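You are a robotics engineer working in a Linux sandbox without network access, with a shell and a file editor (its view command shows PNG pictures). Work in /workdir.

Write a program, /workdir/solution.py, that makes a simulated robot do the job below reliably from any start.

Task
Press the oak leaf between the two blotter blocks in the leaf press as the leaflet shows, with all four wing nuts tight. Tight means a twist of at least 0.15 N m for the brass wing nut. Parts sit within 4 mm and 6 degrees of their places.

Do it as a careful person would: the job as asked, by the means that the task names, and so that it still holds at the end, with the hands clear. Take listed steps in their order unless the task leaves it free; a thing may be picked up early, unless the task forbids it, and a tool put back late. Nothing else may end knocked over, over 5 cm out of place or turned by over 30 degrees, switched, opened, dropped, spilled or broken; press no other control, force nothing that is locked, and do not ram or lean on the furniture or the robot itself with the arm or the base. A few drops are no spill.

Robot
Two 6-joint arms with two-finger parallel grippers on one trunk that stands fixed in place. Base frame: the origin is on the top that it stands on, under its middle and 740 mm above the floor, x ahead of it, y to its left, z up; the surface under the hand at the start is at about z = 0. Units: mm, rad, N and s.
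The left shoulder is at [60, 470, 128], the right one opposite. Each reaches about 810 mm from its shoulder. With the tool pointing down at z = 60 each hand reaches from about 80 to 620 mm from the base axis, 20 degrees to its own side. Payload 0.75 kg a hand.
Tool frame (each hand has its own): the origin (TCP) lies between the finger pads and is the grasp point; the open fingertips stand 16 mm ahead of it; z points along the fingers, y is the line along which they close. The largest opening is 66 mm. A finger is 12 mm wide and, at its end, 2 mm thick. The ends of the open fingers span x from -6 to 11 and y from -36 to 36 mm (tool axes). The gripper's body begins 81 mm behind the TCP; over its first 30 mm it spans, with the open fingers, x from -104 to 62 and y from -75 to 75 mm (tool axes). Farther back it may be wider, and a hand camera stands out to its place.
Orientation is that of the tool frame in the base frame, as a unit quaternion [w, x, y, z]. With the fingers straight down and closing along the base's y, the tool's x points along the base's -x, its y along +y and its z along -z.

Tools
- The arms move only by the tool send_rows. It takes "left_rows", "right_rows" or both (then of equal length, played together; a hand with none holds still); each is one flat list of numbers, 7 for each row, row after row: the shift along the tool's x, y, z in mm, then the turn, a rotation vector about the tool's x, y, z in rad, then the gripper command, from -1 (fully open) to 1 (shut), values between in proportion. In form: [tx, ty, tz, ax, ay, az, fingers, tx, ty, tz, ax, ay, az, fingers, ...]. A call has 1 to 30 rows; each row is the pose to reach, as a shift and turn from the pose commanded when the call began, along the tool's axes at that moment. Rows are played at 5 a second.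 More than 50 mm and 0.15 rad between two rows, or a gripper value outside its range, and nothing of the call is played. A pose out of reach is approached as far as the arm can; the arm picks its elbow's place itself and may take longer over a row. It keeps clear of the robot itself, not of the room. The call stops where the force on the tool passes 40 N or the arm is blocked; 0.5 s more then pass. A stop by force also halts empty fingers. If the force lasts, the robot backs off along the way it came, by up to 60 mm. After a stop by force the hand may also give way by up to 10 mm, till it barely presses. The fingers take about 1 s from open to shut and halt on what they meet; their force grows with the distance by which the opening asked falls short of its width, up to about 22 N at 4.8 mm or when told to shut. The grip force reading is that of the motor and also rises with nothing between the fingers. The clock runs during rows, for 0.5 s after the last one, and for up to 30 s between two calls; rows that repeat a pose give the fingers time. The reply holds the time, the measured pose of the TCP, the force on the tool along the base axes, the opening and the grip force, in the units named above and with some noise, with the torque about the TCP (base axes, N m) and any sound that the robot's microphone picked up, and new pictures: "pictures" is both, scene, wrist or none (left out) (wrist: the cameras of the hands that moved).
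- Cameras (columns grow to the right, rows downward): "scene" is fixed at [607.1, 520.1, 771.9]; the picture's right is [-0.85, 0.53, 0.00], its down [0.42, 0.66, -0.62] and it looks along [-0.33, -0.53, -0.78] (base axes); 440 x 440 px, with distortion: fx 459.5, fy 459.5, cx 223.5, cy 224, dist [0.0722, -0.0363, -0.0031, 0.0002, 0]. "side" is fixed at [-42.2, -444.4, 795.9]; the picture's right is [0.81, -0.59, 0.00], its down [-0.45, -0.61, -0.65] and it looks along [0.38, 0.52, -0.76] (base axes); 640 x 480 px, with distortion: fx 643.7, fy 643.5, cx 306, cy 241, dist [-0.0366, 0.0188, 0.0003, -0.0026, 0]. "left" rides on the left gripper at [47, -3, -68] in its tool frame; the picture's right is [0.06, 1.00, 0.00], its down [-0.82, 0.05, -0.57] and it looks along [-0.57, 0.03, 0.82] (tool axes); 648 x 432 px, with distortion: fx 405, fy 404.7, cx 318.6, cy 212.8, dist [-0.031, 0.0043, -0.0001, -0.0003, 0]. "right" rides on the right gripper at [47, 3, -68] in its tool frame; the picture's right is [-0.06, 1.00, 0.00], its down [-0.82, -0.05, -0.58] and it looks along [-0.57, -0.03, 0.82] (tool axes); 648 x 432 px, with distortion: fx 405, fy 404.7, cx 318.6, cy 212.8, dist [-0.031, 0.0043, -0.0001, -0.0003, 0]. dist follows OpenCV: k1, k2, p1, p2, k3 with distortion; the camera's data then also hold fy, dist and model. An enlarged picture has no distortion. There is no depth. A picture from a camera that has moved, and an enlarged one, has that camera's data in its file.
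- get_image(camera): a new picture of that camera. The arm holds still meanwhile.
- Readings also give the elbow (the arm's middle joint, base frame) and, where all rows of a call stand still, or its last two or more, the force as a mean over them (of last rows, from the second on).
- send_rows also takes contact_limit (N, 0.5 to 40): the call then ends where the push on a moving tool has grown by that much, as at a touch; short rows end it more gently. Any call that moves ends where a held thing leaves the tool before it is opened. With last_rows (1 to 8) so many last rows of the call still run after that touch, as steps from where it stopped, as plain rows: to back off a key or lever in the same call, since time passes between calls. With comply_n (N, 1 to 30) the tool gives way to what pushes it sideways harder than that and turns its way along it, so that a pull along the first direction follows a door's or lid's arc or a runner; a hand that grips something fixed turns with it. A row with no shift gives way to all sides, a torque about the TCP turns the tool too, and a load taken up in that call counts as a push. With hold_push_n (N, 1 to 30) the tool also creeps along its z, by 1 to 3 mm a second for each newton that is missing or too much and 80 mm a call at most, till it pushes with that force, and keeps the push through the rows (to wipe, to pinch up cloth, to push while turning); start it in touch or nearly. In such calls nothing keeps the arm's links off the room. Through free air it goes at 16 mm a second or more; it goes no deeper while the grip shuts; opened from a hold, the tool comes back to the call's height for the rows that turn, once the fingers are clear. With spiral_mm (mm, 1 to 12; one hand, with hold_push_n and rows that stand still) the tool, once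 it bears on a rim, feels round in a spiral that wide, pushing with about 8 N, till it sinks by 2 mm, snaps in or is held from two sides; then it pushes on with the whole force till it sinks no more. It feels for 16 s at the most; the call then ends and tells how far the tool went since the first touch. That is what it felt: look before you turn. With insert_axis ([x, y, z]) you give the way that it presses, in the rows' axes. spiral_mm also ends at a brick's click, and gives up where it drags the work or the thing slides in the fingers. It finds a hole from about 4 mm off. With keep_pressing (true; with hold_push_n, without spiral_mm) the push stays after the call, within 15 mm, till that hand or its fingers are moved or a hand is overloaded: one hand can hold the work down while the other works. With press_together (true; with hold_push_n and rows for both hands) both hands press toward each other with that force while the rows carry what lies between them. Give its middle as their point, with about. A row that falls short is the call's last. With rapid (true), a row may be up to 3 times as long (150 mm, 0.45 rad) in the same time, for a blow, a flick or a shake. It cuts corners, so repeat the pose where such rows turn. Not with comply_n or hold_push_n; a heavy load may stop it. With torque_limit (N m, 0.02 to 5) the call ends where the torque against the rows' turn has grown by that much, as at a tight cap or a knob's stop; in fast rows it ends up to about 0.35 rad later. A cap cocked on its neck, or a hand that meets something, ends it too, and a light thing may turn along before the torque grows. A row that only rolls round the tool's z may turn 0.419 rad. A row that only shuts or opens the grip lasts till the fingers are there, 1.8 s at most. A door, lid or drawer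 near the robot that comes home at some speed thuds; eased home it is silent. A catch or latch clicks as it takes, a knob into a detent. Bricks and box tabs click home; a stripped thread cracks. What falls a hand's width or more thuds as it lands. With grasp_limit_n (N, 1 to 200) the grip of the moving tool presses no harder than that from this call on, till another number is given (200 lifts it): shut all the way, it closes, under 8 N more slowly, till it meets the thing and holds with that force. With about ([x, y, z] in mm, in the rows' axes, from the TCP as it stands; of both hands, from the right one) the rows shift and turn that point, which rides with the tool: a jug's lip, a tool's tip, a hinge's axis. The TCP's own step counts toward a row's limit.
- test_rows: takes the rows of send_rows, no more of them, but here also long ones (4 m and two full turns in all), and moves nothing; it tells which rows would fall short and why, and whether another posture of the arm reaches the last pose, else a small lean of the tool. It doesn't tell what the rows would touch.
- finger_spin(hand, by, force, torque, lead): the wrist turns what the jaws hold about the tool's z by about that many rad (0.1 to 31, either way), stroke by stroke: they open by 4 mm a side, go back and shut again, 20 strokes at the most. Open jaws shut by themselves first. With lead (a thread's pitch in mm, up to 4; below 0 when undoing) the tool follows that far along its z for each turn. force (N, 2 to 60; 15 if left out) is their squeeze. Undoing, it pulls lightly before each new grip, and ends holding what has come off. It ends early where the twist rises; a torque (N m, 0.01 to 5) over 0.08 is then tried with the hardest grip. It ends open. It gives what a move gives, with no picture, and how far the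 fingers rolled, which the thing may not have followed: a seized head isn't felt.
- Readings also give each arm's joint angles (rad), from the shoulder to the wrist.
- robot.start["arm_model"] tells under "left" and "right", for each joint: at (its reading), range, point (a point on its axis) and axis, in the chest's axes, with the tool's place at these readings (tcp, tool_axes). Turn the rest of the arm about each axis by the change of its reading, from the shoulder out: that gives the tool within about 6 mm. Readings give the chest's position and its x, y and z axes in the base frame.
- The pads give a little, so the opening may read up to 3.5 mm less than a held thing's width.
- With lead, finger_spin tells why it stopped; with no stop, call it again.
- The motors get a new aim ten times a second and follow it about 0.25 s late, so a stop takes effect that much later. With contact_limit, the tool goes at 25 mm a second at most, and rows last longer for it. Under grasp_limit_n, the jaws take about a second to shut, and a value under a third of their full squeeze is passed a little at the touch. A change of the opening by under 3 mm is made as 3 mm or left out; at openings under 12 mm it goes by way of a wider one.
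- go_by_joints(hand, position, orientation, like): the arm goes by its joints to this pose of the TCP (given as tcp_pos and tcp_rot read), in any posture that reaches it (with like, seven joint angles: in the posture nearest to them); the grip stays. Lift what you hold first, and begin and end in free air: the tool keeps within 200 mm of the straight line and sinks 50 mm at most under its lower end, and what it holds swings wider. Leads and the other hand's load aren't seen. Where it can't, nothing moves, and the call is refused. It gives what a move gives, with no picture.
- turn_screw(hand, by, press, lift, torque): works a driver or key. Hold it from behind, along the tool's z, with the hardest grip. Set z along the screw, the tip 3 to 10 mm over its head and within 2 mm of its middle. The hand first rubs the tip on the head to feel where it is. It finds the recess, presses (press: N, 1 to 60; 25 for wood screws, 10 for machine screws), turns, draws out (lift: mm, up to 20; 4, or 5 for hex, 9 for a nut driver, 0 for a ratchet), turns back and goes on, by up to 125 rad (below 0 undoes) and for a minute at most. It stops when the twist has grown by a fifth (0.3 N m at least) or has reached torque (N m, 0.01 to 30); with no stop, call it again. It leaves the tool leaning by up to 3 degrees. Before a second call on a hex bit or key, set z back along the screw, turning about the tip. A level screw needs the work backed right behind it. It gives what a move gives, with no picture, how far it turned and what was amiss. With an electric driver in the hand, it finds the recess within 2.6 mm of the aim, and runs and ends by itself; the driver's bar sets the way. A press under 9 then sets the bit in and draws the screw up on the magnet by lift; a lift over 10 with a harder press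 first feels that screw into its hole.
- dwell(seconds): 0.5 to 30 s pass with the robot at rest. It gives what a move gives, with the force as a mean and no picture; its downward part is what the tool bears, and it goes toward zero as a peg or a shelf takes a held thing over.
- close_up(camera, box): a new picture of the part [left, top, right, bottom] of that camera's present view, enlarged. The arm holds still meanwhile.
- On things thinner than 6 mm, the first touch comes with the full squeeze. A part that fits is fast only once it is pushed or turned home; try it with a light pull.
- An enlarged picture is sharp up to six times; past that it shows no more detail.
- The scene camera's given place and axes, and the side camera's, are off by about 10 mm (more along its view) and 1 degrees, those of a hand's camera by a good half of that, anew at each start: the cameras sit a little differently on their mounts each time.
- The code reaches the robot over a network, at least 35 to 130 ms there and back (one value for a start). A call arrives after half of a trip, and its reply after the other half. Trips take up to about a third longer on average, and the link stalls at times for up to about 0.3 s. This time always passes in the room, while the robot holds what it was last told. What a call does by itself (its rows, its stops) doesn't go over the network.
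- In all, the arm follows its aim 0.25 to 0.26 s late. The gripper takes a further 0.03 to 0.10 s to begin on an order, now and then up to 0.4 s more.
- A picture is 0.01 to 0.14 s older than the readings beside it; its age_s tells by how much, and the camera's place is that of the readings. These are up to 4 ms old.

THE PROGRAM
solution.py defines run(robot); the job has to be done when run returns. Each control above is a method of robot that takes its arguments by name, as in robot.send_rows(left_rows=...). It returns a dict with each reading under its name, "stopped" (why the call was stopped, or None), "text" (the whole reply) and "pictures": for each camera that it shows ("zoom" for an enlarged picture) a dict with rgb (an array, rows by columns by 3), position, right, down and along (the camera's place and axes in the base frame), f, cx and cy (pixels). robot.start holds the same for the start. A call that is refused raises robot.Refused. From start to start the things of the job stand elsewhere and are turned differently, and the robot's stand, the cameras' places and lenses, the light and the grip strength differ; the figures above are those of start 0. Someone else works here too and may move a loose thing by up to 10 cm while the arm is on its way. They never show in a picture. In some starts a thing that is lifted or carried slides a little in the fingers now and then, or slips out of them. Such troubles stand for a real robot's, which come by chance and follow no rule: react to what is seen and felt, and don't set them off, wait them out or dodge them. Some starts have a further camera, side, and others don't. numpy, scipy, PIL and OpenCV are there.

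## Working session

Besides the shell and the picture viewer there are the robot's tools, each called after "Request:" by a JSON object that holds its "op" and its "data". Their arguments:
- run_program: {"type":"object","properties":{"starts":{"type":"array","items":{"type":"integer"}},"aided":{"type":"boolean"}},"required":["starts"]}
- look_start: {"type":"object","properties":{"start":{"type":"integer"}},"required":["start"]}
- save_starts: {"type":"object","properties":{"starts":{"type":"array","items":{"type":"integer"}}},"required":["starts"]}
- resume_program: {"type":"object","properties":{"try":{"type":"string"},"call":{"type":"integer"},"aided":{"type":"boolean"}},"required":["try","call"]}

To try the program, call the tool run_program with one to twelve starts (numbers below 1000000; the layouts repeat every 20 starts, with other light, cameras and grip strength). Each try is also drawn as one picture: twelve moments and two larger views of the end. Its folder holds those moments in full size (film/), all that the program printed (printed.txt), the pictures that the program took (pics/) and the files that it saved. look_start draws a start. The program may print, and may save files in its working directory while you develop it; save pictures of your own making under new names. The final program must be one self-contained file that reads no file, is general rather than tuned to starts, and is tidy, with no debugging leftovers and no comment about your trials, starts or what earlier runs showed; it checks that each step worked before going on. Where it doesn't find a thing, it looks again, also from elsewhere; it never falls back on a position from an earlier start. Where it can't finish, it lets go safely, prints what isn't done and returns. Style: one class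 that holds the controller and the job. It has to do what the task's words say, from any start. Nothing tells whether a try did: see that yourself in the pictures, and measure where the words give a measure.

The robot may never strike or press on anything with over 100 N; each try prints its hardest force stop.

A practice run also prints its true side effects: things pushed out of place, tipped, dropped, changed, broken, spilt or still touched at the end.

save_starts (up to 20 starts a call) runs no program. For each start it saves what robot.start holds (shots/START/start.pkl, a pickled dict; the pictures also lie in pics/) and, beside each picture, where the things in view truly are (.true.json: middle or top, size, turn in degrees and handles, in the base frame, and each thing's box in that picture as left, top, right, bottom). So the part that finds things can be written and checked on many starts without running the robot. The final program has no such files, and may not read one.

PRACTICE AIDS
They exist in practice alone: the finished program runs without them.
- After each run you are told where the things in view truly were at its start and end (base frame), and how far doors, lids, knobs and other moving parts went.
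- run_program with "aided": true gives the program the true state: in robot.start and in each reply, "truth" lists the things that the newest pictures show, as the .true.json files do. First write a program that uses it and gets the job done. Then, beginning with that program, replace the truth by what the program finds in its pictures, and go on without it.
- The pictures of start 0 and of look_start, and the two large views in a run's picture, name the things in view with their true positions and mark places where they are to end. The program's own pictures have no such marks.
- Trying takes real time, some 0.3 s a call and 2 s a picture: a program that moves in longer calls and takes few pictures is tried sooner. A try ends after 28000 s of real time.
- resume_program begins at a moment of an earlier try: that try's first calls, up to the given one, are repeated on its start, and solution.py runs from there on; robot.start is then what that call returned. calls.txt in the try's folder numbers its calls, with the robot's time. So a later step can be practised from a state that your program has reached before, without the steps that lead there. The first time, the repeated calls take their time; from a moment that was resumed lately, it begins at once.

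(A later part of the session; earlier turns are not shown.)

```bash
cd /workdir && cat p7_nuts.py dev/tail_dev.py dev/tail_run.py dev/build.py
```

```text
    # ------------------------------------------------------------------------------ reach

    def reach(self, arm, point):
        """How far the arm has to stretch to turn a nut at a point."""
        return stretch(arm, level(*point[:2], 97, 0) @ DOWN)

    def nearest(self, point):
        return min(self.arms, key=lambda arm: self.reach(arm, point))

    def arm_for(self, stud):
        """The arm that works at a stud: the right one, by the nuts, unless it is too far."""
        left, right = (self.reach(arm, self.tip(stud)) for arm in self.arms)
        return self.right if right < max(left, 578) else self.left

    def farthest(self, base):
        return max(min(self.reach(arm, point) for arm in self.arms) for point in apply(base, STUDS))

    def pull(self):
        """The shift of the press that brings all its studs within reach, if one is needed."""
        if self.farthest(self.base) < 586 or len(self.mounted) == 4:
            return None
        shifts = [np.array([x, y, 0.]) for x, y in product(range(-42, 1, 2), range(-20, 21, 2))]
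        shifts = [d for d in shifts if norm(self.base[:2, 3] + d[:2] - self.origin) < 41] + [np.zeros(3)]
        pull = min(shifts, key=lambda d: max(self.farthest(shift(*d) @ self.base) - 581, 0) + .05 * norm(d))
        return pull if norm(pull) > 5 else None

    def draw_near(self):
        """Pull the press a little towards the robot, by a stud."""
        pull, studs = self.pull(), [stud for stud in range(4) if stud not in self.mounted]
        stud = max(studs, key=lambda stud: pull @ self.tip(stud))
        point = self.tip(stud) * [1, 1, 0] + [0, 0, self.top()[2, 3] + 6]
        arm = self.nearest(point)
        grip = min((grasp(point, np.arctan2(d[1], d[0]), 0, 4) for d in (pull, -pull)),
                   key=lambda T: strain(arm, T)[1])
        LOG("pull", pull, stud, arm.name, self.farthest(self.base))
        self.travel(arm, shift(z=50) @ grip)
        self.set_gap(arm, 30)
        self.approach(arm, grip, 1)
        self.set_gap(arm, SHUT, grasp_limit_n=200)
        if not 2 < arm.gap < 9:
            raise Trouble("the fingers missed the stud")
        goal = aim = shift(*pull) @ self.tool(arm)
        for _ in range(3):
            self.move(arm, aim, speed=.25)
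            short = (goal[:3, 3] - self.tool(arm)[:3, 3]) * [1, 1, 0]
            LOG(" short", short)
            aim = shift(*short) @ aim
            if norm(short) < 3:
                break
        self.base = shift(*pull - short) @ self.base
        self.send(arm, [arm.q + droop(arm, arm.q)[0]] * 2)
        self.release(arm, 50)
        self.find_press(arm)

    # ------------------------------------------------------------------------- loose nuts

    def fit_nut(self, view, point, floor):
        """The pose of the nut that stands or lies near a point, if there is one."""
        guesses = solid_candidates(view, nut_model, point, nut_poses(*point[:2], floor), 10, 3)
        found = best(fit([view], nut_model, guess, [2, 2, 2, .15, .15, .15], (6, 4, 3, 3))
                     for score, guess in guesses if score > .55)
        LOG(*(("  nut?", round(guesses[0][0], 2), round(found.share, 2), show(found.T)) if found else ()))
        if found is None or found.share < .65:
            return None
        return levelled(found.T) if tilt_of(found.T) < .2 else found.T

    def find_nuts(self):
        """Search for the nuts that are not on a stud."""
        places = [(self.nearest(place), place[:2]) for place in self.fallen]
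        places += [(self.right, (x, -y)) for x, y in [(385, 230)] + SIDE]
        places += [(arm, place) for place in [self.base[:2, 3]] + MIDDLE for arm in self.arms]
        places += [(self.left, place) for place in SIDE]
        for arm, place in places:
            view = self.overlook(arm, (*place, BOARD_TOP), 270)
            for floor in (BOARD_TOP, self.top()[2, 3]):
                points = [point for point in spots(view, floor + 8) if self.floor(point) == floor]
                for point in points[:10]:
                    T = self.fit_nut(view, point, floor)
                    if T is not None and all(norm(T[:2, 3] - top[:2]) > radius for top, radius in self.posts()):
                        self.loose.append(make_nut(T))
            self.fallen = self.fallen[1:]
            if self.loose:
                return
        raise Trouble("a wing nut was not found")

    def plan_pick(self, arm, T, pitches):
        """The best grip on a nut's wing tips, in its frame, with one of these turns about the wings."""
        plans, lying = [], tilt_of(T) > .8
        for yaw, pitch in product((np.pi / 2, -np.pi / 2), np.radians(pitches)):
            grip = grasp((0, 0, WING_TIP), yaw, pitch, *((4.5, 3) if lying else (6.5, 1)))
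            lean = np.pi - tilt_of(T @ grip)
            q, awkward = strain(arm, T @ grip)
            cost = (awkward + strain(arm, shift(z=30) @ T @ grip)[1] + (lean / .4)**2
                    + (pitch / (.8 if pitch < 0 else .5))**2 + .1 * abs(q[5] - arm.q[5]))
            if cost < np.inf and lean < .6 and self.room(T @ grip, 46, BOARD_TOP - 10) > -2:
                plans.append((cost, grip))
        return min(plans, key=lambda plan: plan[0], default=(np.inf, None))

    def pick_nut(self, arm, nut, pitches):
        """Pick up a nut by its wing tips, after a close look."""
        for _ in range(3):
            grip = self.plan_pick(arm, nut.T, pitches)[1]
            if grip is None:
                raise Trouble("a wing nut lies out of reach")
            over = shift(z=32) @ nut.T @ grip
            if norm(untwist(inv(self.tool(arm)) @ over) / [12, 12, 12, .3, .3, .3]) < 1 and nut.seen:
                self.take(arm, nut, make_grip(grip, nut.handles[0][2]))
                return
            self.travel(arm, over)
            self.set_gap(arm, OPEN)
            floor = apply(nut.T, NUT_POINTS)[:, 2].min()
            T = self.fit_nut(self.look(arm), np.r_[nut.T[:2, 3], floor + 8], floor)
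            if T is None:
                break
            nut.T, nut.seen = same_way(T, nut.T), True
        raise Trouble("a wing nut is not where it was")

    def plan_put(self, arm, nut):
        """The best pose for the held nut on the top plate, from where it can go on a stud."""
        plans = []
        for spot in STAGES:
            for yaw in np.arange(0, 2 * np.pi, np.pi / 12):
                upright = self.top() @ level(*spot, BOSS_HEIGHT, yaw)
                onward = min(self.plan_pick(other, upright, [0])[0] + 3 * (other is self.right)
                             for other in self.needed())
                room = min(norm(upright[:2, 3] - top[:2]) - radius for top, radius in self.posts())
                if onward == np.inf or room < 20:
                    continue
                for tilt in np.radians([0, 10, -10, 20, -20]):
                    goal = shift(z=BOSS_RADIUS * abs(np.sin(tilt))) @ upright @ turn(x=tilt)
                    T = goal @ inv(nut.held)
                    cost = onward + 30 / room + strain(arm, T)[1] + strain(arm, shift(z=30) @ T)[1] + (tilt / .15)**2
                    if cost < np.inf and self.room(T, 48) > 2:
                        plans.append((cost, goal, upright))
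        if not plans:
            raise Trouble("there is no room to stand a wing nut on the top plate")
        return min(plans, key=lambda plan: plan[0])[1:]

    def needed(self):
        """The arms that have a stud left without a nut."""
        return [arm for arm in self.arms
                if any(self.arm_for(stud) is arm for stud in range(4) if stud not in self.mounted)]

    def stand_nut(self, arm, nut):
        """Stand a nut on the top plate, wings up."""
        self.pick_nut(arm, nut, range(-120, 91, 10))
        self.inspect(arm)
        goal, upright = self.plan_put(arm, nut)
        LOG(" stand", show(goal), show(goal @ inv(nut.held)), strain(arm, goal @ inv(nut.held)))
        self.travel(arm, shift(z=25) @ goal @ inv(nut.held))
        self.inspect(arm)
        self.approach(arm, goal @ inv(nut.held), 1)
        LOG(" put", untwist(inv(goal) @ self.tool(arm) @ nut.held) * [1, 1, 1, 57, 57, 57])
        self.release(arm, 40)
        self.loose.append(make_nut(upright))

    def add_nut(self):
        """Take the next nut a step further: stand it on the top plate, or start it on a stud."""
        if not self.loose:
            self.find_nuts()
        nut = max(self.loose, key=lambda nut: 3 * (nut.T[2, 3] > BASE_TOP) + tilt_of(nut.T))
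        self.loose = [other for other in self.loose if other is not nut]
        ready = [arm for arm in self.needed()
                 if tilt_of(nut.T) < .3 and self.plan_pick(arm, nut.T, [0])[0] < np.inf]
        LOG("nut", show(nut.T), [arm.name for arm in ready])
        if ready:
            self.start_nut(ready[0], nut)
        else:
            self.stand_nut(self.nearest(nut.T[:3, 3]), nut)

    # ---------------------------------------------------------------------- nuts on studs

    def upright(self, arm, point, roll):
        """The tool's pose straight down at a point, with the last joint at this angle."""
        T = shift(*point) @ DOWN
        return T @ turn(z=roll - strain(arm, T)[0][5])

    def over_stud(self, arm, tip, height):
        """The tool's pose with the held nut's foot this high over a stud, wound back for turning."""
        foot = apply(arm.load.held, [0, 0, -BOSS_HEIGHT])
        return self.upright(arm, tip + [0, 0, height], -2.6) @ shift(*-foot)

    def locate_stud(self, arm, stud):
        """Measure the tip of a stud from two places beside each other, with a nut in the hand."""
        over, views = self.over_stud(arm, self.tip(stud), 32), []
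        for T in (over @ shift(x=-25), over):
            self.travel(arm, T)
            views.append(self.inspect(arm))
            self.refit_press(views[-1], 15)
        guess = shift(*self.tip(stud))
        found = best(fit(views, stud_model, guess, [3, 3, .25, .001, .001, .001], (10, 8, 6, 4, 3, 3),
                         shift(x, y) @ guess) for x, y in product((-3, 0, 3), repeat=2))
        LOG(" stud", stud, round(found.share, 2), found.T[:3, 3] - self.tip(stud))
        if found.share < .55:
            raise Trouble("the press is not where it was")
        return found.T[:3, 3]

    def start_nut(self, arm, nut):
        """Set a nut on a stud and give it its first turn."""
        stud = max((stud for stud in range(4) if stud not in self.mounted and self.arm_for(stud) is arm),
                   key=lambda stud: self.reach(arm, self.tip(stud)))
        self.pick_nut(arm, nut, [0])
        self.inspect(arm)
        for _ in range(3):
            tip = self.locate_stud(arm, stud)
            if tilt_of(nut.held @ DOWN) > .14:
                raise Trouble("a wing nut sits askew in the fingers")
            self.mounted[stud], self.turned[stud] = shift(*STUDS[stud, :2], STUD_HEIGHT + BOSS_HEIGHT - 2.5), 0
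            self.sink(arm, self.over_stud(arm, tip, 0), 5, 4)
            before = arm.q[5]
            self.roll(arm, 5.2, .3, torque_limit=.2)
            self.turned[stud] = arm.q[5] - before
            with suppress(Trouble):  # pressing may have pushed the nut deep between the fingers
                self.inspect(arm)
            foot = apply(self.tool(arm) @ nut.held, [0, 0, -BOSS_HEIGHT]) - tip
            LOG(" rolled", foot, arm.gap, self.turned[stud])
            if foot[2] < 0 and norm(foot[:2]) < 4.5 and self.turned[stud] > 4.5:
                self.mounted[stud] = self.mounted[stud] @ turn(z=yaw_of(inv(self.base) @ self.tool(arm) @ nut.held))
                self.release(arm, 25)
                return
            self.roll(arm, -2.95 - arm.q[5])
            del self.mounted[stud]
            self.lift(arm, 25)
        raise Trouble("a wing nut does not go on its stud")

    def is_down(self, stud):
        """Whether the nut on a stud was last seen down at the top plate."""
        return (self.base @ self.mounted[stud])[2, 3] - BOSS_HEIGHT < self.top()[2, 3] + 3.7

    def sight_nut(self, arm, stud):
        """Measure the nut on a stud, which also tells where the press has slid to."""
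        view, guess = self.look(arm), self.base @ self.mounted[stud]
        poses = [guess @ turn(z=yaw) for yaw in np.arange(-9, 9) * np.pi / 18]
        found = best(fit([view], nut_model, T, [3, 3, 3, .03, .03, .3], (10, 6, 4, 3, 3))
                     for _, T in solid_candidates(view, nut_model, guess[:3, 3], poses, 8, 3))
        if found.share < .6 or tilt_of(found.T) > .1:
            LOG("  not seen", round(found.share, 2), untwist(inv(guess) @ found.T) * [1, 1, 1, 57, 57, 57])
            return False
        self.base = shift(*found.T[:2, 3] - guess[:2, 3]) @ self.base
        self.mounted[stud] = levelled(inv(self.base) @ found.T)
        self.turned[stud] -= yaw_of(inv(guess) @ found.T)
        LOG("  see", round(found.share, 2), untwist(inv(guess) @ found.T) * [1, 1, 1, 57, 57, 57], "high %.2f turned %.2f" % (found.T[2, 3] - 10 - self.top()[2, 3], self.turned[stud]))
        return True

    def spanner(self, arm, stud):
        """The tool's pose with a finger behind each wing of the nut on a stud, with room to turn it."""
        T = self.base @ self.mounted[stud]
        poses = [grasp(T[:3, 3], yaw_of(T) + yaw - .3, 0, -.5, 1) for yaw in (0, np.pi)]
        return min(poses, key=lambda T: abs(strain(arm, T)[0][5] + 1.2))

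    def visit(self, stud):
        """Bring an open hand down around the nut on a stud, and tell which arm it is."""
        arm = self.arm_for(stud)
        for attempt in range(2):
            if attempt:
                self.find_press(arm)
            self.travel(arm, shift(z=22) @ self.spanner(arm, stud))
            self.set_gap(arm, 48)
            if self.sight_nut(arm, stud):
                self.move(arm, shift(z=22) @ self.spanner(arm, stud))
                self.approach(arm, self.spanner(arm, stud), .6)
                if self.sight_nut(arm, stud):
                    return arm
                self.lift(arm, 30)
        del self.mounted[stud]
        raise Trouble("a wing nut is not on its stud")

    def feel_round(self, arm, angle):
        """Roll on in small steps, by this angle at most, and tell whether the twist rose to its goal."""
        twists = [0]
        while angle > 0 and np.mean(twists[-2:]) < TWIST:
            step = np.clip((TWIST + .05 - twists[-1]) / 4, .025, .1)
            if self.roll(arm, step):
                raise Trouble("the hand was stopped at a wing nut")
            angle -= step
            twists.append(arm.twist)
        LOG("  twists", len(twists), twists[-12:], arm.gap)
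        return np.mean(twists[-2:]) >= TWIST

    def stroke(self, arm, stud, angle, feeling):
        """Push a nut's wings round with the fingers' edges, and tell whether the nut resisted."""
        goal = self.spanner(arm, stud)
        if norm(untwist(inv(self.tool(arm)) @ goal) / [1.8, 1.8, 2.5, .1, .1, .1]) > 1:
            LOG("  centre", untwist(inv(self.tool(arm)) @ goal) * [1, 1, 1, 57, 57, 57])
            self.approach(arm, goal, .6)
        self.set_gap(arm, 20)
        if arm.gap > 22:
            raise Trouble("the fingers caught on a wing nut")
        before, angle = arm.q[5], min(angle + BACKLASH, 2.7 - arm.q[5])
        resisted = self.feel_round(arm, angle) if feeling else self.roll(arm, angle, .3, torque_limit=.15)
        angle = max(arm.q[5] - before - BACKLASH, 0)
        LOG("  turn %.2f" % angle, arm.gap, resisted, arm.twist)
        self.turned[stud] += angle
        self.mounted[stud] = shift(z=-PITCH * angle / (2 * np.pi)) @ self.mounted[stud] @ turn(z=-angle)
        self.roll(arm, -BACKLASH)
        self.set_gap(arm, 48)
        if not feeling:
            self.roll(arm, strain(arm, self.spanner(arm, stud))[0][5] - arm.q[5] - arm.offset[5])
        if not self.sight_nut(arm, stud):
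            raise Trouble("a wing nut is not where it was")
        return resisted

    def run_down(self, stud):
        """Turn a nut down until it is just above the top plate, which a single nut would tip."""
        arm, resisted = self.visit(stud), False
        for _ in range(14):
            if not resisted and self.turned[stud] < RUN_DOWN - .3:
                resisted = self.stroke(arm, stud, RUN_DOWN - self.turned[stud], False)
        self.lift(arm, 30)
        self.turned[stud] = RUN_DOWN
        if not resisted and not self.is_down(stud):
            self.loose.append(make_nut(self.base @ self.mounted.pop(stud)))
            print("A wing nut has not taken the thread.")

    def tighten(self):
        """Turn the next nut, crosswise, a little further. If it gave way, the others are due again."""
        stud, self.rota = self.rota[0], self.rota[1:] + self.rota[:1]
        tight, self.tight = self.tight - {stud}, set()
        arm = self.visit(stud)
        before = self.turned[stud]
        resisted = self.stroke(arm, stud, 1.6, True)
        self.lift(arm, 30)
        LOG("  tighten", stud, "%.2f -> %.2f" % (before, self.turned[stud]), resisted)
        if resisted and self.is_down(stud):
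            self.tight = {stud} | (tight if self.turned[stud] - before < .25 else set())

    # ---------------------------------------------------------------------------- the job

    def next_step(self):
        """The step that is due, with its arguments, or None when the job is done."""
        if not self.calibrated:
            return self.survey,
        if any(part.home is None for part in self.parts[:3]):
            return self.take_stock,
        if self.pull() is not None:
            return self.draw_near,
        if not self.closed():
            return self.add_part, self.parts[len(self.stack)]
        for stud in self.mounted:
            if self.turned[stud] < RUN_DOWN - 3:
                return self.run_down, stud
        if len(self.mounted) < 4:
            return self.add_nut,
        if len(self.tight) < 4:
            return self.tighten,
        return None

    def undone(self):
        """What is left of the job, in words."""
        left = [f"the {part.name} is not in the press" for part in self.parts[len(self.stack):]]
        return left + [f"{4 - len(self.tight)} wing nuts are not tight"] * (len(self.tight) < 4)

    def run(self):
        """Do the steps in their order. After a step that did not work, recover and try again."""
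        in_a_row = 0
        for _ in range(90):
            try:
                if in_a_row:
                    self.recover()
                step = self.next_step()
                if step is None or in_a_row > 7:
                    break
                self.checkpoint(step, in_a_row)
                step[0](*step[1:])
                in_a_row = 0
            except (Trouble, self.robot.Refused) as trouble:
                print("Trying again:", trouble)
                in_a_row, self.doubt = in_a_row + 1, True
        for _ in range(2):
            with suppress(Trouble, self.robot.Refused):
                self.withdraw()
        print("Not done: " + "; ".join(self.undone()) if self.undone() else "The leaf is pressed.")
import pickle,os,time,json
np.set_printoptions(precision=2,suppress=True,linewidth=180)
_fit=fit; FITS=[]
def fit(views,model,*a,**k):
    r=_fit(views,model,*a,**k)
    for v in views: v.__dict__.setdefault('fits',[]).append((inv(v.T)@r.T,model,r.share,r.support))
    return r
def draw(v,name):
    im=(v.rgb[:,:,::-1]*(.85+.15*v.free[...,None])).astype(np.uint8).copy(); best={}
    for f in getattr(v,'fits',[]):
        c=(v.T@f[0])[:2,3]; k=[k for k in best if k[0]==f[1].__name__ and norm(np.array(k[1])-c)<25]
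        k=k[0] if k else (f[1].__name__,tuple(c))
        if k not in best or f[3]>best[k][3]*.9: best[k]=f
    for i,((C,model,share,sup),col) in enumerate(zip(best.values(),[(255,0,0),(0,0,255),(0,160,0),(255,0,255)]*19)):
        T=v.T@C
        for E,*_ in model(apply(inv(T),v.T[:3,3])):
            for u in project(v,apply(T,E[:,:3])).clip(-999,9999): cv2.circle(im,tuple(np.round(u*16).astype(int)),12,col,-1,cv2.LINE_AA,4)
        cv2.putText(im,'%s %.2f %d'%(model.__name__[:-6],share,sup),(5,40+18*i),0,.5,col,1,cv2.LINE_AA)
    cv2.putText(im,name,(5,20),0,.6,(0,255,255),2)
    cv2.imwrite(name+'.jpg',im)
class Counter:
    def __init__(s,r): s.r=r; s.start=r.start; s.Refused=r.Refused; s.n=0; s.t=0; s.log=open('texts.txt','w')
    def __getattr__(s,k):
        def f(**kw):
            s.n+=1; r=getattr(s.r,k)(**kw); s.t=r.get('time',s.t); s.last=r
            print('##',s.n,k,{a:b for a,b in kw.items() if 'rows' not in a},[len(b)//7 for a,b in kw.items() if '_rows' in a and a!='last_rows'],'\n'+'\n'.join(l for l in r['text'].splitlines() if not l.startswith(('chest','left_elbow','right_elbow'))),file=s.log,flush=True)
            return r
        return f
class Pick(pickle.Pickler):
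    def persistent_id(s,o): return o.__name__ if type(o)==type(draw) and o.__name__ in globals() else None
class Unpick(pickle.Unpickler):
    def persistent_load(s,n): return globals()[n]
class Dev(LeafPress):
    def __init__(s,robot):
        s.views=[]; s.signed=True; super().__init__(Counter(robot))
    def look(s,*a,**k):
        v=super().look(*a,**k); v.fits=[]; v.name='v%03d'%s.robot.n; s.flush(3); s.views.append(v); return v
    def flush(s,keep=0):
        while len(s.views)>keep:
            v=s.views.pop(0); draw(v,v.name)
            d={k:x for k,x in v.__dict__.items() if k in('K','T','rgb','free','tool','q')}; d['arm']=v.arm.name
            if KEEP: np.savez_compressed(v.name+'.npz',**d)
    def checkpoint(s,step,row):
        s.troubles=getattr(s,'troubles',0)+(row>0)
        if s.robot.t>CAP or s.troubles>MOST: raise RuntimeError('dev cap')
        print('== %s %s call %d t %.0f real %.0f cpu %.0f'%(step[0].__name__,[getattr(a,'name',a) for a in step[1:]],s.robot.n,s.robot.t,time.time()-T0,time.process_time()),flush=True); s.save('c%d'%s.robot.n,True)
    def save(s,name,quiet=False):
        st={k:v for k,v in s.__dict__.items() if k not in('robot','views')}; st['n']=s.robot.n; st['start']=s.robot.start
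        p=Pick(open(name+'.pkl','wb')); p.dump(st); del p; quiet or print('saved',name,'call',s.robot.n,'t',s.robot.t)
    @classmethod
    def load(cls,robot,f):
        s=cls.__new__(cls); st=Unpick(open('/workdir/runs/'+f+'.pkl','rb')).load(); s.robot=Counter(robot); s.robot.n=st.pop('n'); s.robot.start=st.pop('start'); s.views=[]; s.__dict__.update(st)
        if not st.get('signed'):
            for a in s.arms: a.q=a.q*a.sign; a.command=a.command*a.sign; a.offset=a.offset*a.sign
        s.signed=True; return s
KEEP=True; CAP=2600; MOST=7; T0=time.time()
def show(T): return np.r_[T[:3,3],np.degrees([yaw_of(T),tilt_of(T)])]

_log=open('log.txt','a'); _print=print
def print(*a,**k):
    if 'file' not in k: _print(*a,file=_log,flush=True)
    if 'file' in k or not str(a[0]).startswith('=='): _print(*a,**k)
def LOG(*a):
    if a: _print(*a,file=_log,flush=True)
def run(robot):
    J=Dev(robot)
    try: J.run()
    finally: J.flush()
import sys,glob
s=''.join(open(f).read() for f in sorted(glob.glob('/workdir/p[0-9]_*.py')))
for t in sys.argv[1:]: s+='\n\n'+open(t).read()
open('/workdir/solution.py','w').write(s); compile(s,'solution.py','exec'); print(len(s.splitlines()),'lines')
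```

```bash
cd /workdir && python3 dev/build.py dev/tail_dev.py dev/tail_run.py && du -sh runs && df -h . | tail -1
```

```text
1725 lines
2.7G	runs
/dev/vda        252G  4.9G   77G   6% /
```

Request:
{"op": "run_program", "data": {"starts": [0,6,18,7,10,11]}}

```text
start 0: the program ran to its end; ended at 1666 s after 1280 calls; force stops 0; side effects: none; picture: runs/046_start0/film.png
truly, at the start (base frame, mm): leaf press base middle [333.0, 8.0, 40.0], turned 13.0 degrees; blotter block middle [268.0, 281.0, 26.0], turned -91.0 degrees; blotter block middle [448.0, 279.0, 26.0], turned -91.0 degrees; orange oak leaf middle [358.0, 285.0, 22.0], turned -91.0 degrees; press top plate middle [282.0, -194.0, 43.0], turned -91.0 degrees; brass wing nut middle [388.0, -155.0, 20.0], turned -91.0 degrees; brass wing nut middle [458.0, -156.0, 20.0], turned -91.0 degrees; brass wing nut middle [387.0, -235.0, 20.0], turned -91.0 degrees; brass wing nut middle [457.0, -236.0, 20.0], turned -91.0 degrees; press parts board middle [360.0, 45.0, 11.0], turned -91.0 degrees; leaf press leaflet middle [618.0, 46.0, 133.0], turned -90.0 degrees
truly, at the end (base frame, mm): leaf press base middle [310.0, -13.0, 40.0], turned 13.0 degrees; blotter block middle [309.0, -14.0, 33.0], turned 13.0 degrees; blotter block middle [309.0, -14.0, 44.0], turned 13.0 degrees; orange oak leaf middle [313.0, -13.0, 39.0], turned -167.0 degrees; press top plate middle [310.0, -14.0, 72.0], turned -167.0 degrees; brass wing nut middle [405.0, -31.0, 73.0], turned 70.0 degrees; brass wing nut middle [214.0, 5.0, 73.0], turned 105.0 degrees; brass wing nut middle [388.0, 45.0, 73.0], turned 166.0 degrees; brass wing nut middle [232.0, -71.0, 73.0], turned 81.0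 degrees; striped runner middle [391.0, 529.0, 15.0], its own corners [[391.0, 505.0, 1.0], [244.0, 578.0, 25.0], [261.0, 447.0, 1.0], [548.0, 497.0, 1.0]], 25% lying open; press parts board middle [360.0, 45.0, 11.0], turned -91.0 degrees
The leaf is pressed.

start 6: the program crashed; ended at 987 s after 521 calls; force stops 0; side effects: none; picture: runs/046_start6/film.png
truly, at the start (base frame, mm): leaf press base middle [245.0, -1.0, 40.0], turned 31.0 degrees; blotter block middle [210.0, 220.0, 26.0], turned -90.0 degrees; blotter block middle [390.0, 220.0, 26.0], turned -90.0 degrees; orange oak leaf middle [300.0, 225.0, 22.0], turned -90.0 degrees; press top plate middle [230.0, -255.0, 43.0], turned -90.0 degrees; brass wing nut middle [345.0, -225.0, 15.0], turned 95.0 degrees; brass wing nut middle [416.0, -207.0, 16.0], turned -70.0 degrees; brass wing nut middle [335.0, -295.0, 20.0], turned -90.0 degrees; brass wing nut middle [414.0, -280.0, 16.0], turned -104.0 degrees; press parts board middle [305.0, -15.0, 11.0], turned -90.0 degrees; leaf press leaflet middle [564.0, -5.0, 133.0], turned -91.0 degrees
truly, at the end (base frame, mm): leaf press base middle [246.0, 1.0, 40.0], turned 31.0 degrees; blotter block middle [247.0, -4.0, 44.0], turned -150.0 degrees; blotter block middle [245.0, 1.0, 34.0], turned -149.0 degrees; orange oak leaf middle [249.0, 1.0, 39.0], turned -148.0 degrees; press top plate middle [235.0, -258.0, 43.0], turned -91.0 degrees; brass wing nut middle [345.0, -225.0, 15.0], turned 95.0 degrees; brass wing nut middle [416.0, -207.0, 16.0], turned -70.0 degrees; brass wing nut middle [335.0, -295.0, 20.0], turned -90.0 degrees; brass wing nut middle [414.0, -280.0, 16.0], turned -104.0 degrees; press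 parts board middle [305.0, -15.0, 11.0], turned -90.0 degrees; leaf press leaflet middle [564.0, -5.0, 133.0], turned -91.0 degrees
Trying again: the top plate did not go over the studs
Trying again: the top plate did not go over the studs
Trying again: the top plate did not go over the studs
Trying again: the top plate did not go over the studs
Trying again: the top plate did not go over the studs
Trying again: the top plate did not go over the studs
Trying again: the top plate did not go over the studs
Trying again: the top plate did not go over the studs
Traceback (most recent call last):
  File "solution.py", line 1724, in run
    try: J.run()
         ~~~~~^^
  File "solution.py", line 1644, in run
    self.checkpoint(step, in_a_row)
    ~~~~~~~~~~~~~~~^^^^^^^^^^^^^^^^
  File "solution.py", line 1700, in checkpoint
    if s.robot.t>CAP or s.troubles>MOST: raise RuntimeError('dev cap')
                                         ^^^^^^^^^^^^^^^^^^^^^^^^^^^^^
RuntimeError: dev cap

start 18: the program ran to its end; ended at 1753 s after 1338 calls; force stops 0; side effects: none; picture: runs/046_start18/film.png
truly, at the start (base frame, mm): leaf press base middle [251.0, 48.0, 40.0], turned 66.0 degrees; blotter block middle [210.0, 255.0, 26.0], turned -89.0 degrees; blotter block middle [390.0, 258.0, 26.0], turned -89.0 degrees; orange oak leaf middle [300.0, 261.0, 22.0], turned -89.0 degrees; press top plate middle [239.0, -220.0, 43.0], turned -89.0 degrees; brass wing nut middle [343.0, -178.0, 20.0], turned -89.0 degrees; brass wing nut middle [413.0, -177.0, 20.0], turned -89.0 degrees; brass wing nut middle [345.0, -258.0, 20.0], turned -89.0 degrees; brass wing nut middle [415.0, -256.0, 20.0], turned -89.0 degrees; press parts board middle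 [310.0, 21.0, 11.0], turned -89.0 degrees; leaf press leaflet middle [575.0, -15.0, 133.0], turned -90.0 degrees; striped runner middle [341.0, 480.0, 15.0], its own corners [[341.0, 455.0, 1.0], [194.0, 528.0, 25.0], [211.0, 397.0, 1.0], [498.0, 448.0, 1.0]], 25% lying open
truly, at the end (base frame, mm): leaf press base middle [251.0, 49.0, 40.0], turned 65.0 degrees; blotter block middle [251.0, 48.0, 44.0], turned -116.0 degrees; blotter block middle [251.0, 49.0, 33.0], turned -115.0 degrees; orange oak leaf middle [254.0, 52.0, 39.0], turned -116.0 degrees; press top plate middle [252.0, 49.0, 72.0], turned -116.0 degrees; brass wing nut middle [248.0, -49.0, 73.0], turned 74.0 degrees; brass wing nut middle [254.0, 146.0, 73.0], turned 162.0 degrees; brass wing nut middle [325.0, 112.0, 73.0], turned 138.0 degrees; brass wing nut middle [178.0, -15.0, 73.0], turned 114.0 degrees; striped runner middle [341.0, 480.0, 15.0], its own corners [[341.0, 455.0, 1.0], [194.0, 528.0, 25.0], [211.0, 397.0, 1.0], [498.0, 448.0, 1.0]], 25% lying open; press parts board middle [310.0, 22.0, 11.0], turned -89.0 degrees
Trying again: the left arm was stopped: stopped in row 8 (left hand): the held thing left the tool; the commanded pose is now the measured one
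The leaf is pressed.

start 7: the program ran to its end; ended at 1119 s after 774 calls; force stops 0; side effects: none; picture: runs/046_start7/film.png
truly, at the start (base frame, mm): leaf press base middle [262.0, -49.0, 40.0], turned 174.0 degrees; blotter block middle [216.0, 228.0, 26.0], turned -92.0 degrees; blotter block middle [396.0, 223.0, 26.0], turned -92.0 degrees; orange oak leaf middle [306.0, 231.0, 22.0], turned -92.0 degrees; press top plate middle [221.0, -247.0, 43.0], turned -92.0 degrees; brass wing nut middle [313.0, -204.0, 16.0], turned -17.0 degrees; brass wing nut middle [398.0, -212.0, 20.0], turned -92.0 degrees; brass wing nut middle [325.0, -290.0, 20.0], turned -92.0 degrees; brass wing nut middle [392.0, -304.0, 16.0], turned 84.0 degrees; press parts board middle [304.0, -10.0, 11.0], turned -92.0 degrees; leaf press leaflet middle [571.0, -54.0, 133.0], turned -90.0 degrees
truly, at the end (base frame, mm): leaf press base middle [262.0, -50.0, 40.0], turned 174.0 degrees; blotter block middle [261.0, -50.0, 44.0], turned -6.0 degrees; blotter block middle [262.0, -51.0, 33.0], turned -6.0 degrees; orange oak leaf middle [266.0, -51.0, 39.0], turned 174.0 degrees; press top plate middle [263.0, -50.0, 72.0], turned 174.0 degrees; brass wing nut middle [355.0, -20.0, 74.0], turned -93.0 degrees; brass wing nut middle [398.0, -212.0, 20.0], turned -92.0 degrees; brass wing nut middle [325.0, -290.0, 20.0], turned -92.0 degrees; brass wing nut middle [434.0, -310.0, 14.0], turned 42.0 degrees; striped runner middle [341.0, 479.0, 15.0], its own corners [[341.0, 455.0, 1.0], [194.0, 528.0, 25.0], [211.0, 397.0, 1.0], [498.0, 447.0, 1.0]], 25% lying open; leaf press leaflet middle [571.0, -54.0, 133.0], turned -90.0 degrees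; press parts board middle [304.0, -9.0, 11.0], turned -92.0 degrees
ght arm was stopped: out of reach
Trying again: the right arm was stopped: out of reach
Trying again: the right arm was stopped: out of reach
Trying again: the right arm was stopped: out of reach
Trying again: the right arm was stopped: out of reach
Trying again: the right arm was stopped: out of reach
Trying again: the right arm was stopped: out of reach
Trying again: the right arm was stopped: out of reach
Trying again: the right arm was stopped: out of reach
Trying again: the right arm was stopped: out of reach
Trying again: the right arm was stopped: out of reach
Trying again: the right arm was stopped: out of reach
Trying again: the right arm was stopped: out of reach
Trying again: the right arm was stopped: out of reach
Trying again: the right arm was stopped: out of reach
Trying again: the right arm was stopped: out of reach
Trying again: the right arm was stopped: out of reach
Trying again: the right arm was stopped: out of reach
Trying again: the right arm was stopped: out of reach
Trying again: the right arm was stopped: out of reach
Trying again: the right arm was stopped: out of reach
Trying again: the right arm was stopped: out of reach
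Trying again: the right arm was stopped: out of reach
Trying again: the right arm was stopped: out of reach
Trying again: the right arm was stopped: out of reach
Trying again: the right arm was stopped: out of reach
Trying again: the right arm was stopped: out of reach
Trying again: the right arm was stopped: out of reach
Trying again: the right arm was stopped: out of reach
Trying again: the right arm was stopped: out of reach
Trying again: the right arm was stopped: out of reach
Trying again: the right arm was stopped: out of reach
Trying again: the right arm was stopped: out of reach
Trying again: the right arm was stopped: out of reach
Trying again: the right arm was stopped: out of reach
Trying again: the right arm was stopped: out of reach
Trying again: the right arm was stopped: out of reach
Trying again: the right arm was stopped: out of reach
Trying again: the right arm was stopped: out of reach
Trying again: the right arm was stopped: out of reach
Trying again: the right arm was stopped: out of reach
Trying again: the right arm was stopped: out of reach
Trying again: the right arm was stopped: out of reach
Trying again: the right arm was stopped: out of reach
Trying again: the right arm was stopped: out of reach
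Trying again: the right arm was stopped: out of reach
Not done: 4 wing nuts are not tight

start 10: the program ran to its end; ended at 1561 s after 1195 calls; force stops 0; side effects: none; picture: runs/046_start10/film.png
truly, at the start (base frame, mm): leaf press base middle [295.0, 22.0, 40.0], turned -62.0 degrees; blotter block middle [219.0, 250.0, 26.0], turned -92.0 degrees; blotter block middle [398.0, 243.0, 26.0], turned -92.0 degrees; orange oak leaf middle [309.0, 251.0, 22.0], turned -92.0 degrees; press top plate middle [219.0, -225.0, 43.0], turned -92.0 degrees; brass wing nut middle [325.0, -190.0, 20.0], turned -92.0 degrees; brass wing nut middle [395.0, -193.0, 20.0], turned -92.0 degrees; brass wing nut middle [322.0, -270.0, 20.0], turned -92.0 degrees; brass wing nut middle [392.0, -273.0, 20.0], turned -92.0 degrees; press parts board middle [304.0, 11.0, 11.0], turned -92.0 degrees; leaf press leaflet middle [575.0, -15.0, 133.0], turned -90.0 degrees
truly, at the end (base frame, mm): leaf press base middle [295.0, 23.0, 40.0], turned -63.0 degrees; blotter block middle [297.0, 24.0, 44.0], turned -63.0 degrees; blotter block middle [295.0, 23.0, 33.0], turned -63.0 degrees; orange oak leaf middle [294.0, 27.0, 39.0], turned -62.0 degrees; press top plate middle [297.0, 22.0, 72.0], turned -63.0 degrees; brass wing nut middle [371.0, -38.0, 73.0], turned 89.0 degrees; brass wing nut middle [220.0, 84.0, 73.0], turned 137.0 degrees; brass wing nut middle [301.0, -74.0, 73.0], turned 80.0 degrees; brass wing nut middle [289.0, 120.0, 73.0], turned 166.0 degrees; striped runner middle [341.0, 479.0, 15.0], its own corners [[341.0, 455.0, 1.0], [194.0, 528.0, 25.0], [211.0, 397.0, 1.0], [498.0, 447.0, 1.0]], 25% lying open; press parts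 board middle [304.0, 12.0, 11.0], turned -92.0 degrees
The leaf is pressed.

start 11: the program crashed; ended at 1313 s after 797 calls; force stops 0; side effects: none; picture: runs/046_start11/film.png
truly, at the start (base frame, mm): leaf press base middle [277.0, -8.0, 40.0], turned -179.0 degrees; blotter block middle [222.0, 228.0, 26.0], turned -93.0 degrees; blotter block middle [402.0, 220.0, 26.0], turned -93.0 degrees; orange oak leaf middle [312.0, 229.0, 22.0], turned -93.0 degrees; press top plate middle [221.0, -247.0, 43.0], turned -93.0 degrees; brass wing nut middle [328.0, -212.0, 20.0], turned -93.0 degrees; brass wing nut middle [398.0, -215.0, 20.0], turned -93.0 degrees; brass wing nut middle [340.0, -297.0, 16.0], turned 118.0 degrees; brass wing nut middle [394.0, -295.0, 20.0], turned -93.0 degrees; press parts board middle [306.0, -11.0, 11.0], turned -93.0 degrees; leaf press leaflet middle [575.0, -15.0, 133.0], turned -90.0 degrees
truly, at the end (base frame, mm): leaf press base middle [277.0, -5.0, 40.0], turned -179.0 degrees; blotter block middle [276.0, -6.0, 33.0], turned 1.0 degrees; blotter block middle [277.0, -6.0, 44.0], turned 1.0 degrees; orange oak leaf middle [272.0, -6.0, 39.0], turned 2.0 degrees; press top plate middle [276.0, -4.0, 72.0], turned -179.0 degrees; brass wing nut middle [187.0, 32.0, 74.0], turned -75.0 degrees; brass wing nut middle [132.0, -39.0, 7.0], turned 113.0 degrees; brass wing nut middle [365.0, 35.0, 74.0], turned -22.0 degrees; brass wing nut middle [367.0, -43.0, 74.0], turned -91.0 degrees; striped runner middle [341.0, 479.0, 15.0], its own corners [[341.0, 455.0, 1.0], [194.0, 528.0, 25.0], [211.0, 397.0, 1.0], [498.0, 447.0, 1.0]], 25% lying open; press parts board middle [306.0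, -11.0, 11.0], turned -93.0 degrees; leaf press leaflet middle [575.0, -15.0, 133.0], turned -90.0 degrees
Trying again: the left arm was stopped: stopped in row 5 (left hand): the held thing left the tool; the commanded pose is now the measured one
Trying again: the left arm was stopped: stopped in row 17 (left hand): the held thing left the tool; the commanded pose is now the measured one
Trying again: the upper blotter has moved
Trying again: the wing nut has slipped
Trying again: a wing nut lies out of reach
Trying again: a wing nut lies out of reach
Trying again: a wing nut lies out of reach
Trying again: a wing nut lies out of reach
Traceback (most recent call last):
  File "solution.py", line 1724, in run
    try: J.run()
         ~~~~~^^
  File "solution.py", line 1644, in run
    self.checkpoint(step, in_a_row)
    ~~~~~~~~~~~~~~~^^^^^^^^^^^^^^^^
  File "solution.py", line 1700, in checkpoint
    if s.robot.t>CAP or s.troubles>MOST: raise RuntimeError('dev cap')
                                         ^^^^^^^^^^^^^^^^^^^^^^^^^^^^^
RuntimeError: dev cap
```

```bash
cd /workdir; cat runs/046_start6/log.txt | head -120
```

```text
== survey [] call 0 t 0 real 0 cpu 1
misfit0 0.6088193769160127 11 [249.82   1.8   30.48  31.38   0.  ]
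misfit 0.608209954007122 11 [249.82   1.81  30.48  31.38   0.  ]
== take_stock [] call 32 t 89 real 111 cpu 26
lower blotter [392.46 223.28  32.27  91.12   0.  ]
leaf [303.52 222.55  23.16 -89.42   0.  ]
  slanted [(np.float64(0.77), 149), (np.float64(0.77), 149), (np.float64(0.77), 149), (np.float64(0.77), 149), (np.float64(0.77), 149), (np.float64(0.77), 149), (np.float64(0.77), 148)]
upper blotter [213.73 221.99  31.54  90.57   0.  ]
== add_part ['lower blotter'] call 41 t 114 real 149 cpu 39
lower blotter [393.07 223.45  31.12  90.58   0.  ]
 refit 1.0 58 [ 0.84 -0.74 -0.45 -0.01  0.4  -0.09]
 at [ 0.01  0.02 -0.96]
 gap 55.3 56
 held lower blotter 1.0 [-0.06  0.52  0.17  0.43  0.39  0.16] 55.3
 aside 1.0 34 [-2.38 -2.21  0.02]
 held lower blotter 0.98 [ 0.34  0.01  0.08  0.03  0.07 -0.01] 55.3
 press 0.74 54 [ 0.42  0.31 -1.07 -0.04]
 put [-0.44 -0.02 -1.35  0.31  0.19 -0.07]
 press 0.84 105 [ 0.13  0.06 -0.22  0.  ]
 check 1.0 [-0.82  0.26  0.58 -0.11]
== add_part ['leaf'] call 73 t 164 real 191 cpu 41
leaf [303.48 222.77  22.99 -89.37   0.  ]
 refit 0.91 87 [-1.3   0.32  1.62 -0.13  0.08 -0.15]
 at [ 0.34 -0.49 -0.65]
 gap 51.4 52
 held leaf 0.71 [-0.62 -0.48  0.15 -0.28  0.76 -0.16] 51.4
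 aside 0.93 14 [0.91 0.64 0.24]
 held leaf 0.74 [ 0.01 -0.01  0.08 -0.08  0.15  0.04] 51.4
 press 0.71 68 [-0.3  -0.15 -0.24 -0.08]
 put [ 0.27 -0.02 -0.19  0.07 -0.33  0.2 ]
 press 0.85 104 [ 0.43  0.1  -0.02  0.08]
 check 0.97 [ 1.64  0.11  0.66 -0.14]
== add_part ['upper blotter'] call 109 t 207 real 239 cpu 43
upper blotter [213.46 222.31  31.89  90.56   0.  ]
 refit 1.0 57 [ 0.7  -0.31 -1.06 -0.01  0.32 -0.05]
 at [ 0.39 -0.43 -0.97]
 gap 55.3 56
 held upper blotter 0.96 [-0.2  -0.34 -0.02  0.33  0.33 -0.29] 55.3
 aside 1.0 17 [-0.48 -0.24  0.33]
 held upper blotter 0.95 [ 0.24  0.01  0.04  0.05  0.07 -0.01] 55.3
 press 0.7 57 [-0.49 -0.15  0.31 -0.01]
 put [-0.61  0.47 -0.91 -0.05  0.73 -0.06]
 press 0.86 112 [ 0.5   0.2  -0.28 -0.01]
 check 1.0 [-1.16  0.27  0.59 -0.1 ]
== add_part ['top plate'] call 141 t 247 real 280 cpu 46
 find press 0.98 160 [250.5    2.21  31.05  31.4    0.  ]
top plate [ 238.87 -251.41   34.89   90.53    0.  ]
 refit 0.83 120 [-2.59  0.93  0.97  0.09 -0.26 -0.15]
 at [ 0.09 -0.25 -1.23]
 gap 31.1 31
 held top plate 0.76 [ 0.26  1.25 -5.87  4.   -0.52 -0.33] 31.1
 over [ 0.3   0.01 27.54  0.34 -0.1  -0.05]
 in [ 0.58  1.45 21.56  0.64 -0.3   0.01]
 seat [ 1.2   1.6  21.27  0.92 -1.44  0.12]
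Trying again: the top plate did not go over the studs
 find press 0.97 234 [250.15   2.4   30.26  31.35   0.  ]
== add_part ['top plate'] call 183 t 321 real 353 cpu 50
  slanted [(np.float64(0.88), 377), (np.float64(0.88), 377), (np.float64(0.88), 377), (np.float64(0.88), 377), (np.float64(0.88), 376), (np.float64(0.88), 376), (np.float64(0.88), 376), (np.float64(0.88), 376), (np.float64(0.87), 375), (np.float64(0.87), 375), (np.float64(0.87), 375), (np.float64(0.87), 375), (np.float64(0.87), 375), (np.float64(0.87), 375), (np.float64(0.87), 375), (np.float64(0.87), 374)]
top plate [ 238.43 -253.35   34.16   90.39    0.  ]
 find press 0.98 161 [250.29   2.19  31.26  31.4    0.  ]
 press 0.98 162 [ 0.12  0.03  0.13 -0.  ]
 check 1.0 [-1.7  -0.15 -0.17 -0.13]
== add_part ['top plate'] call 193 t 354 real 400 cpu 68
 find press 0.98 163 [250.46   2.44  31.23  31.39   0.  ]
top plate [ 238.73 -252.83   35.03   90.33    0.  ]
 refit 0.76 110 [-2.45  0.86  1.39  0.1  -0.22 -0.22]
 at [ 0.25 -0.06  0.16]
 gap 31.1 31
 held top plate 0.76 [ 0.79 -0.12 -1.94  0.01 -0.84 -0.18] 31.1
 over [-0.33 -0.09 25.22 -0.11  0.08  0.13]
 in [-0.51 -0.75 19.64 -0.14 -0.03  0.18]
 seat [ 0.12 -0.3  19.28  0.36 -0.77  0.09]
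Trying again: the top plate did not go over the studs
 find press 0.97 234 [250.27   2.71  30.44  31.34   0.  ]
== add_part ['top plate'] call 231 t 414 real 470 cpu 72
  slanted [(np.float64(0.84), 365), (np.float64(0.84), 365), (np.float64(0.84), 365), (np.float64(0.84), 365), (np.float64(0.84), 365), (np.float64(0.84), 365), (np.float64(0.84), 364), (np.float64(0.84), 364), (np.float64(0.84), 364), (np.float64(0.84), 364), (np.float64(0.84), 364), (np.float64(0.84), 364), (np.float64(0.84), 363), (np.float64(0.84), 363), (np.float64(0.84), 362), (np.float64(0.84), 362)]
top plate [ 238.44 -253.92   33.92   90.25    0.  ]
 find press 0.97 159 [250.14   2.63  31.19  31.4    0.  ]
 press 0.98 159 [0.02 0.04 0.09 0.01]
 check 1.0 [-1.76 -0.65  0.26 -0.22]
== add_part ['top plate'] call 241 t 445 real 511 cpu 87
 find press 0.97 163 [250.54   2.89  31.35  31.39   0.  ]
top plate [ 238.8  -253.64   34.77   90.18    0.  ]
 refit 0.78 112 [-2.27  0.93  1.31 -0.04 -0.04 -0.34]
 at [-0.32  0.43 -1.44]
 gap 31.1 31
 held top plate 0.74 [ 0.47 -0.53 -1.5   0.04 -0.79  0.07] 31.1
 over [-0.36 -0.06 27.15  0.06  0.09 -0.2 ]
 in [ 0.18  0.52 20.6   0.09 -0.27 -0.24]
 seat [ 0.73  0.91 20.36  0.87 -1.21  0.04]
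Trying again: the top plate did not go over the studs
 find press 0.96 233 [250.41   2.68  30.58  31.36   0.  ]
== add_part ['top plate'] call 277 t 503 real 577 cpu 91
  slanted [(np.float64(0.88), 381), (np.float64(0.88), 381), (np.float64(0.88), 380), (np.float64(0.88), 380), (np.float64(0.88), 380), (np.float64(0.88), 380), (np.float64(0.88), 379), (np.float64(0.88), 379), (np.float64(0.88), 379), (np.float64(0.88), 379), (np.float64(0.88), 379), (np.float64(0.88), 379), (np.float64(0.88), 379), (np.float64(0.88), 379), (np.float64(0.88), 379), (np.float64(0.88), 379)]
top plate [ 239.39 -253.84   34.66   89.84    0.  ]
 find press 0.98 159 [250.19   2.81  31.65  31.41   0.  ]
 press 0.98 159 [ 0.18  0.15 -0.36 -0.01]
 check 1.0 [-1.9  -1.12  0.69 -0.21]
== add_part ['top plate'] call 287 t 535 real 620 cpu 108
 find press 0.98 163 [250.88   3.04  31.49  31.38   0.  ]
top plate [ 239.68 -253.48   35.05   89.78    0.  ]
 refit 0.85 124 [-1.55  0.16 -0.54  0.09 -0.85 -0.06]
 at [-0.11  0.18 -1.75]
 gap 31.1 31
 held top plate 0.75 [-0.19 -0.03 -0.18 -0.01 -0.76 -0.23] 31.1
 over [ 0.04 -0.28 26.58 -0.27 -0.3  -0.03]
 in [ 0.25  0.01 20.4  -0.08 -0.47  0.03]
 seat [ 0.84  0.36 20.23  0.41 -1.21  0.18]
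Trying again: the top plate did not go over the studs
 find press 0.97 234 [250.53   2.89  30.35  31.35   0.  ]
== add_part ['top plate'] call 325 t 596 real 691 cpu 113
  slanted [(np.float64(0.91), 395), (np.float64(0.91), 395), (np.float64(0.91), 395), (np.float64(0.91), 395), (np.float64(0.91), 395), (np.float64(0.91), 394), (np.float64(0.91), 394), (np.float64(0.91), 394), (np.float64(0.91), 394), (np.float64(0.91), 394), (np.float64(0.91), 394), (np.float64(0.91), 394), (np.float64(0.91), 394), (np.float64(0.91), 394), (np.float64(0.91), 394), (np.float64(0.91), 394)]
top plate [ 241.21 -253.16   34.59   89.46    0.  ]
 find press 0.98 160 [250.48   3.25  31.41  31.39   0.  ]
 press 0.97 160 [ 0.07 -0.03  0.06  0.01]
 check 0.73 [-1.68 -0.95  0.1   0.09]
== add_part ['top plate'] call 335 t 630 real 737 cpu 132
 find press 0.97 159 [250.55   3.28  31.39  31.39   0.  ]
top plate [ 241.57 -252.76   34.89   89.39    0.  ]
 refit 0.86 125 [-2.03  0.18 -0.63  0.05 -0.85 -0.05]
```

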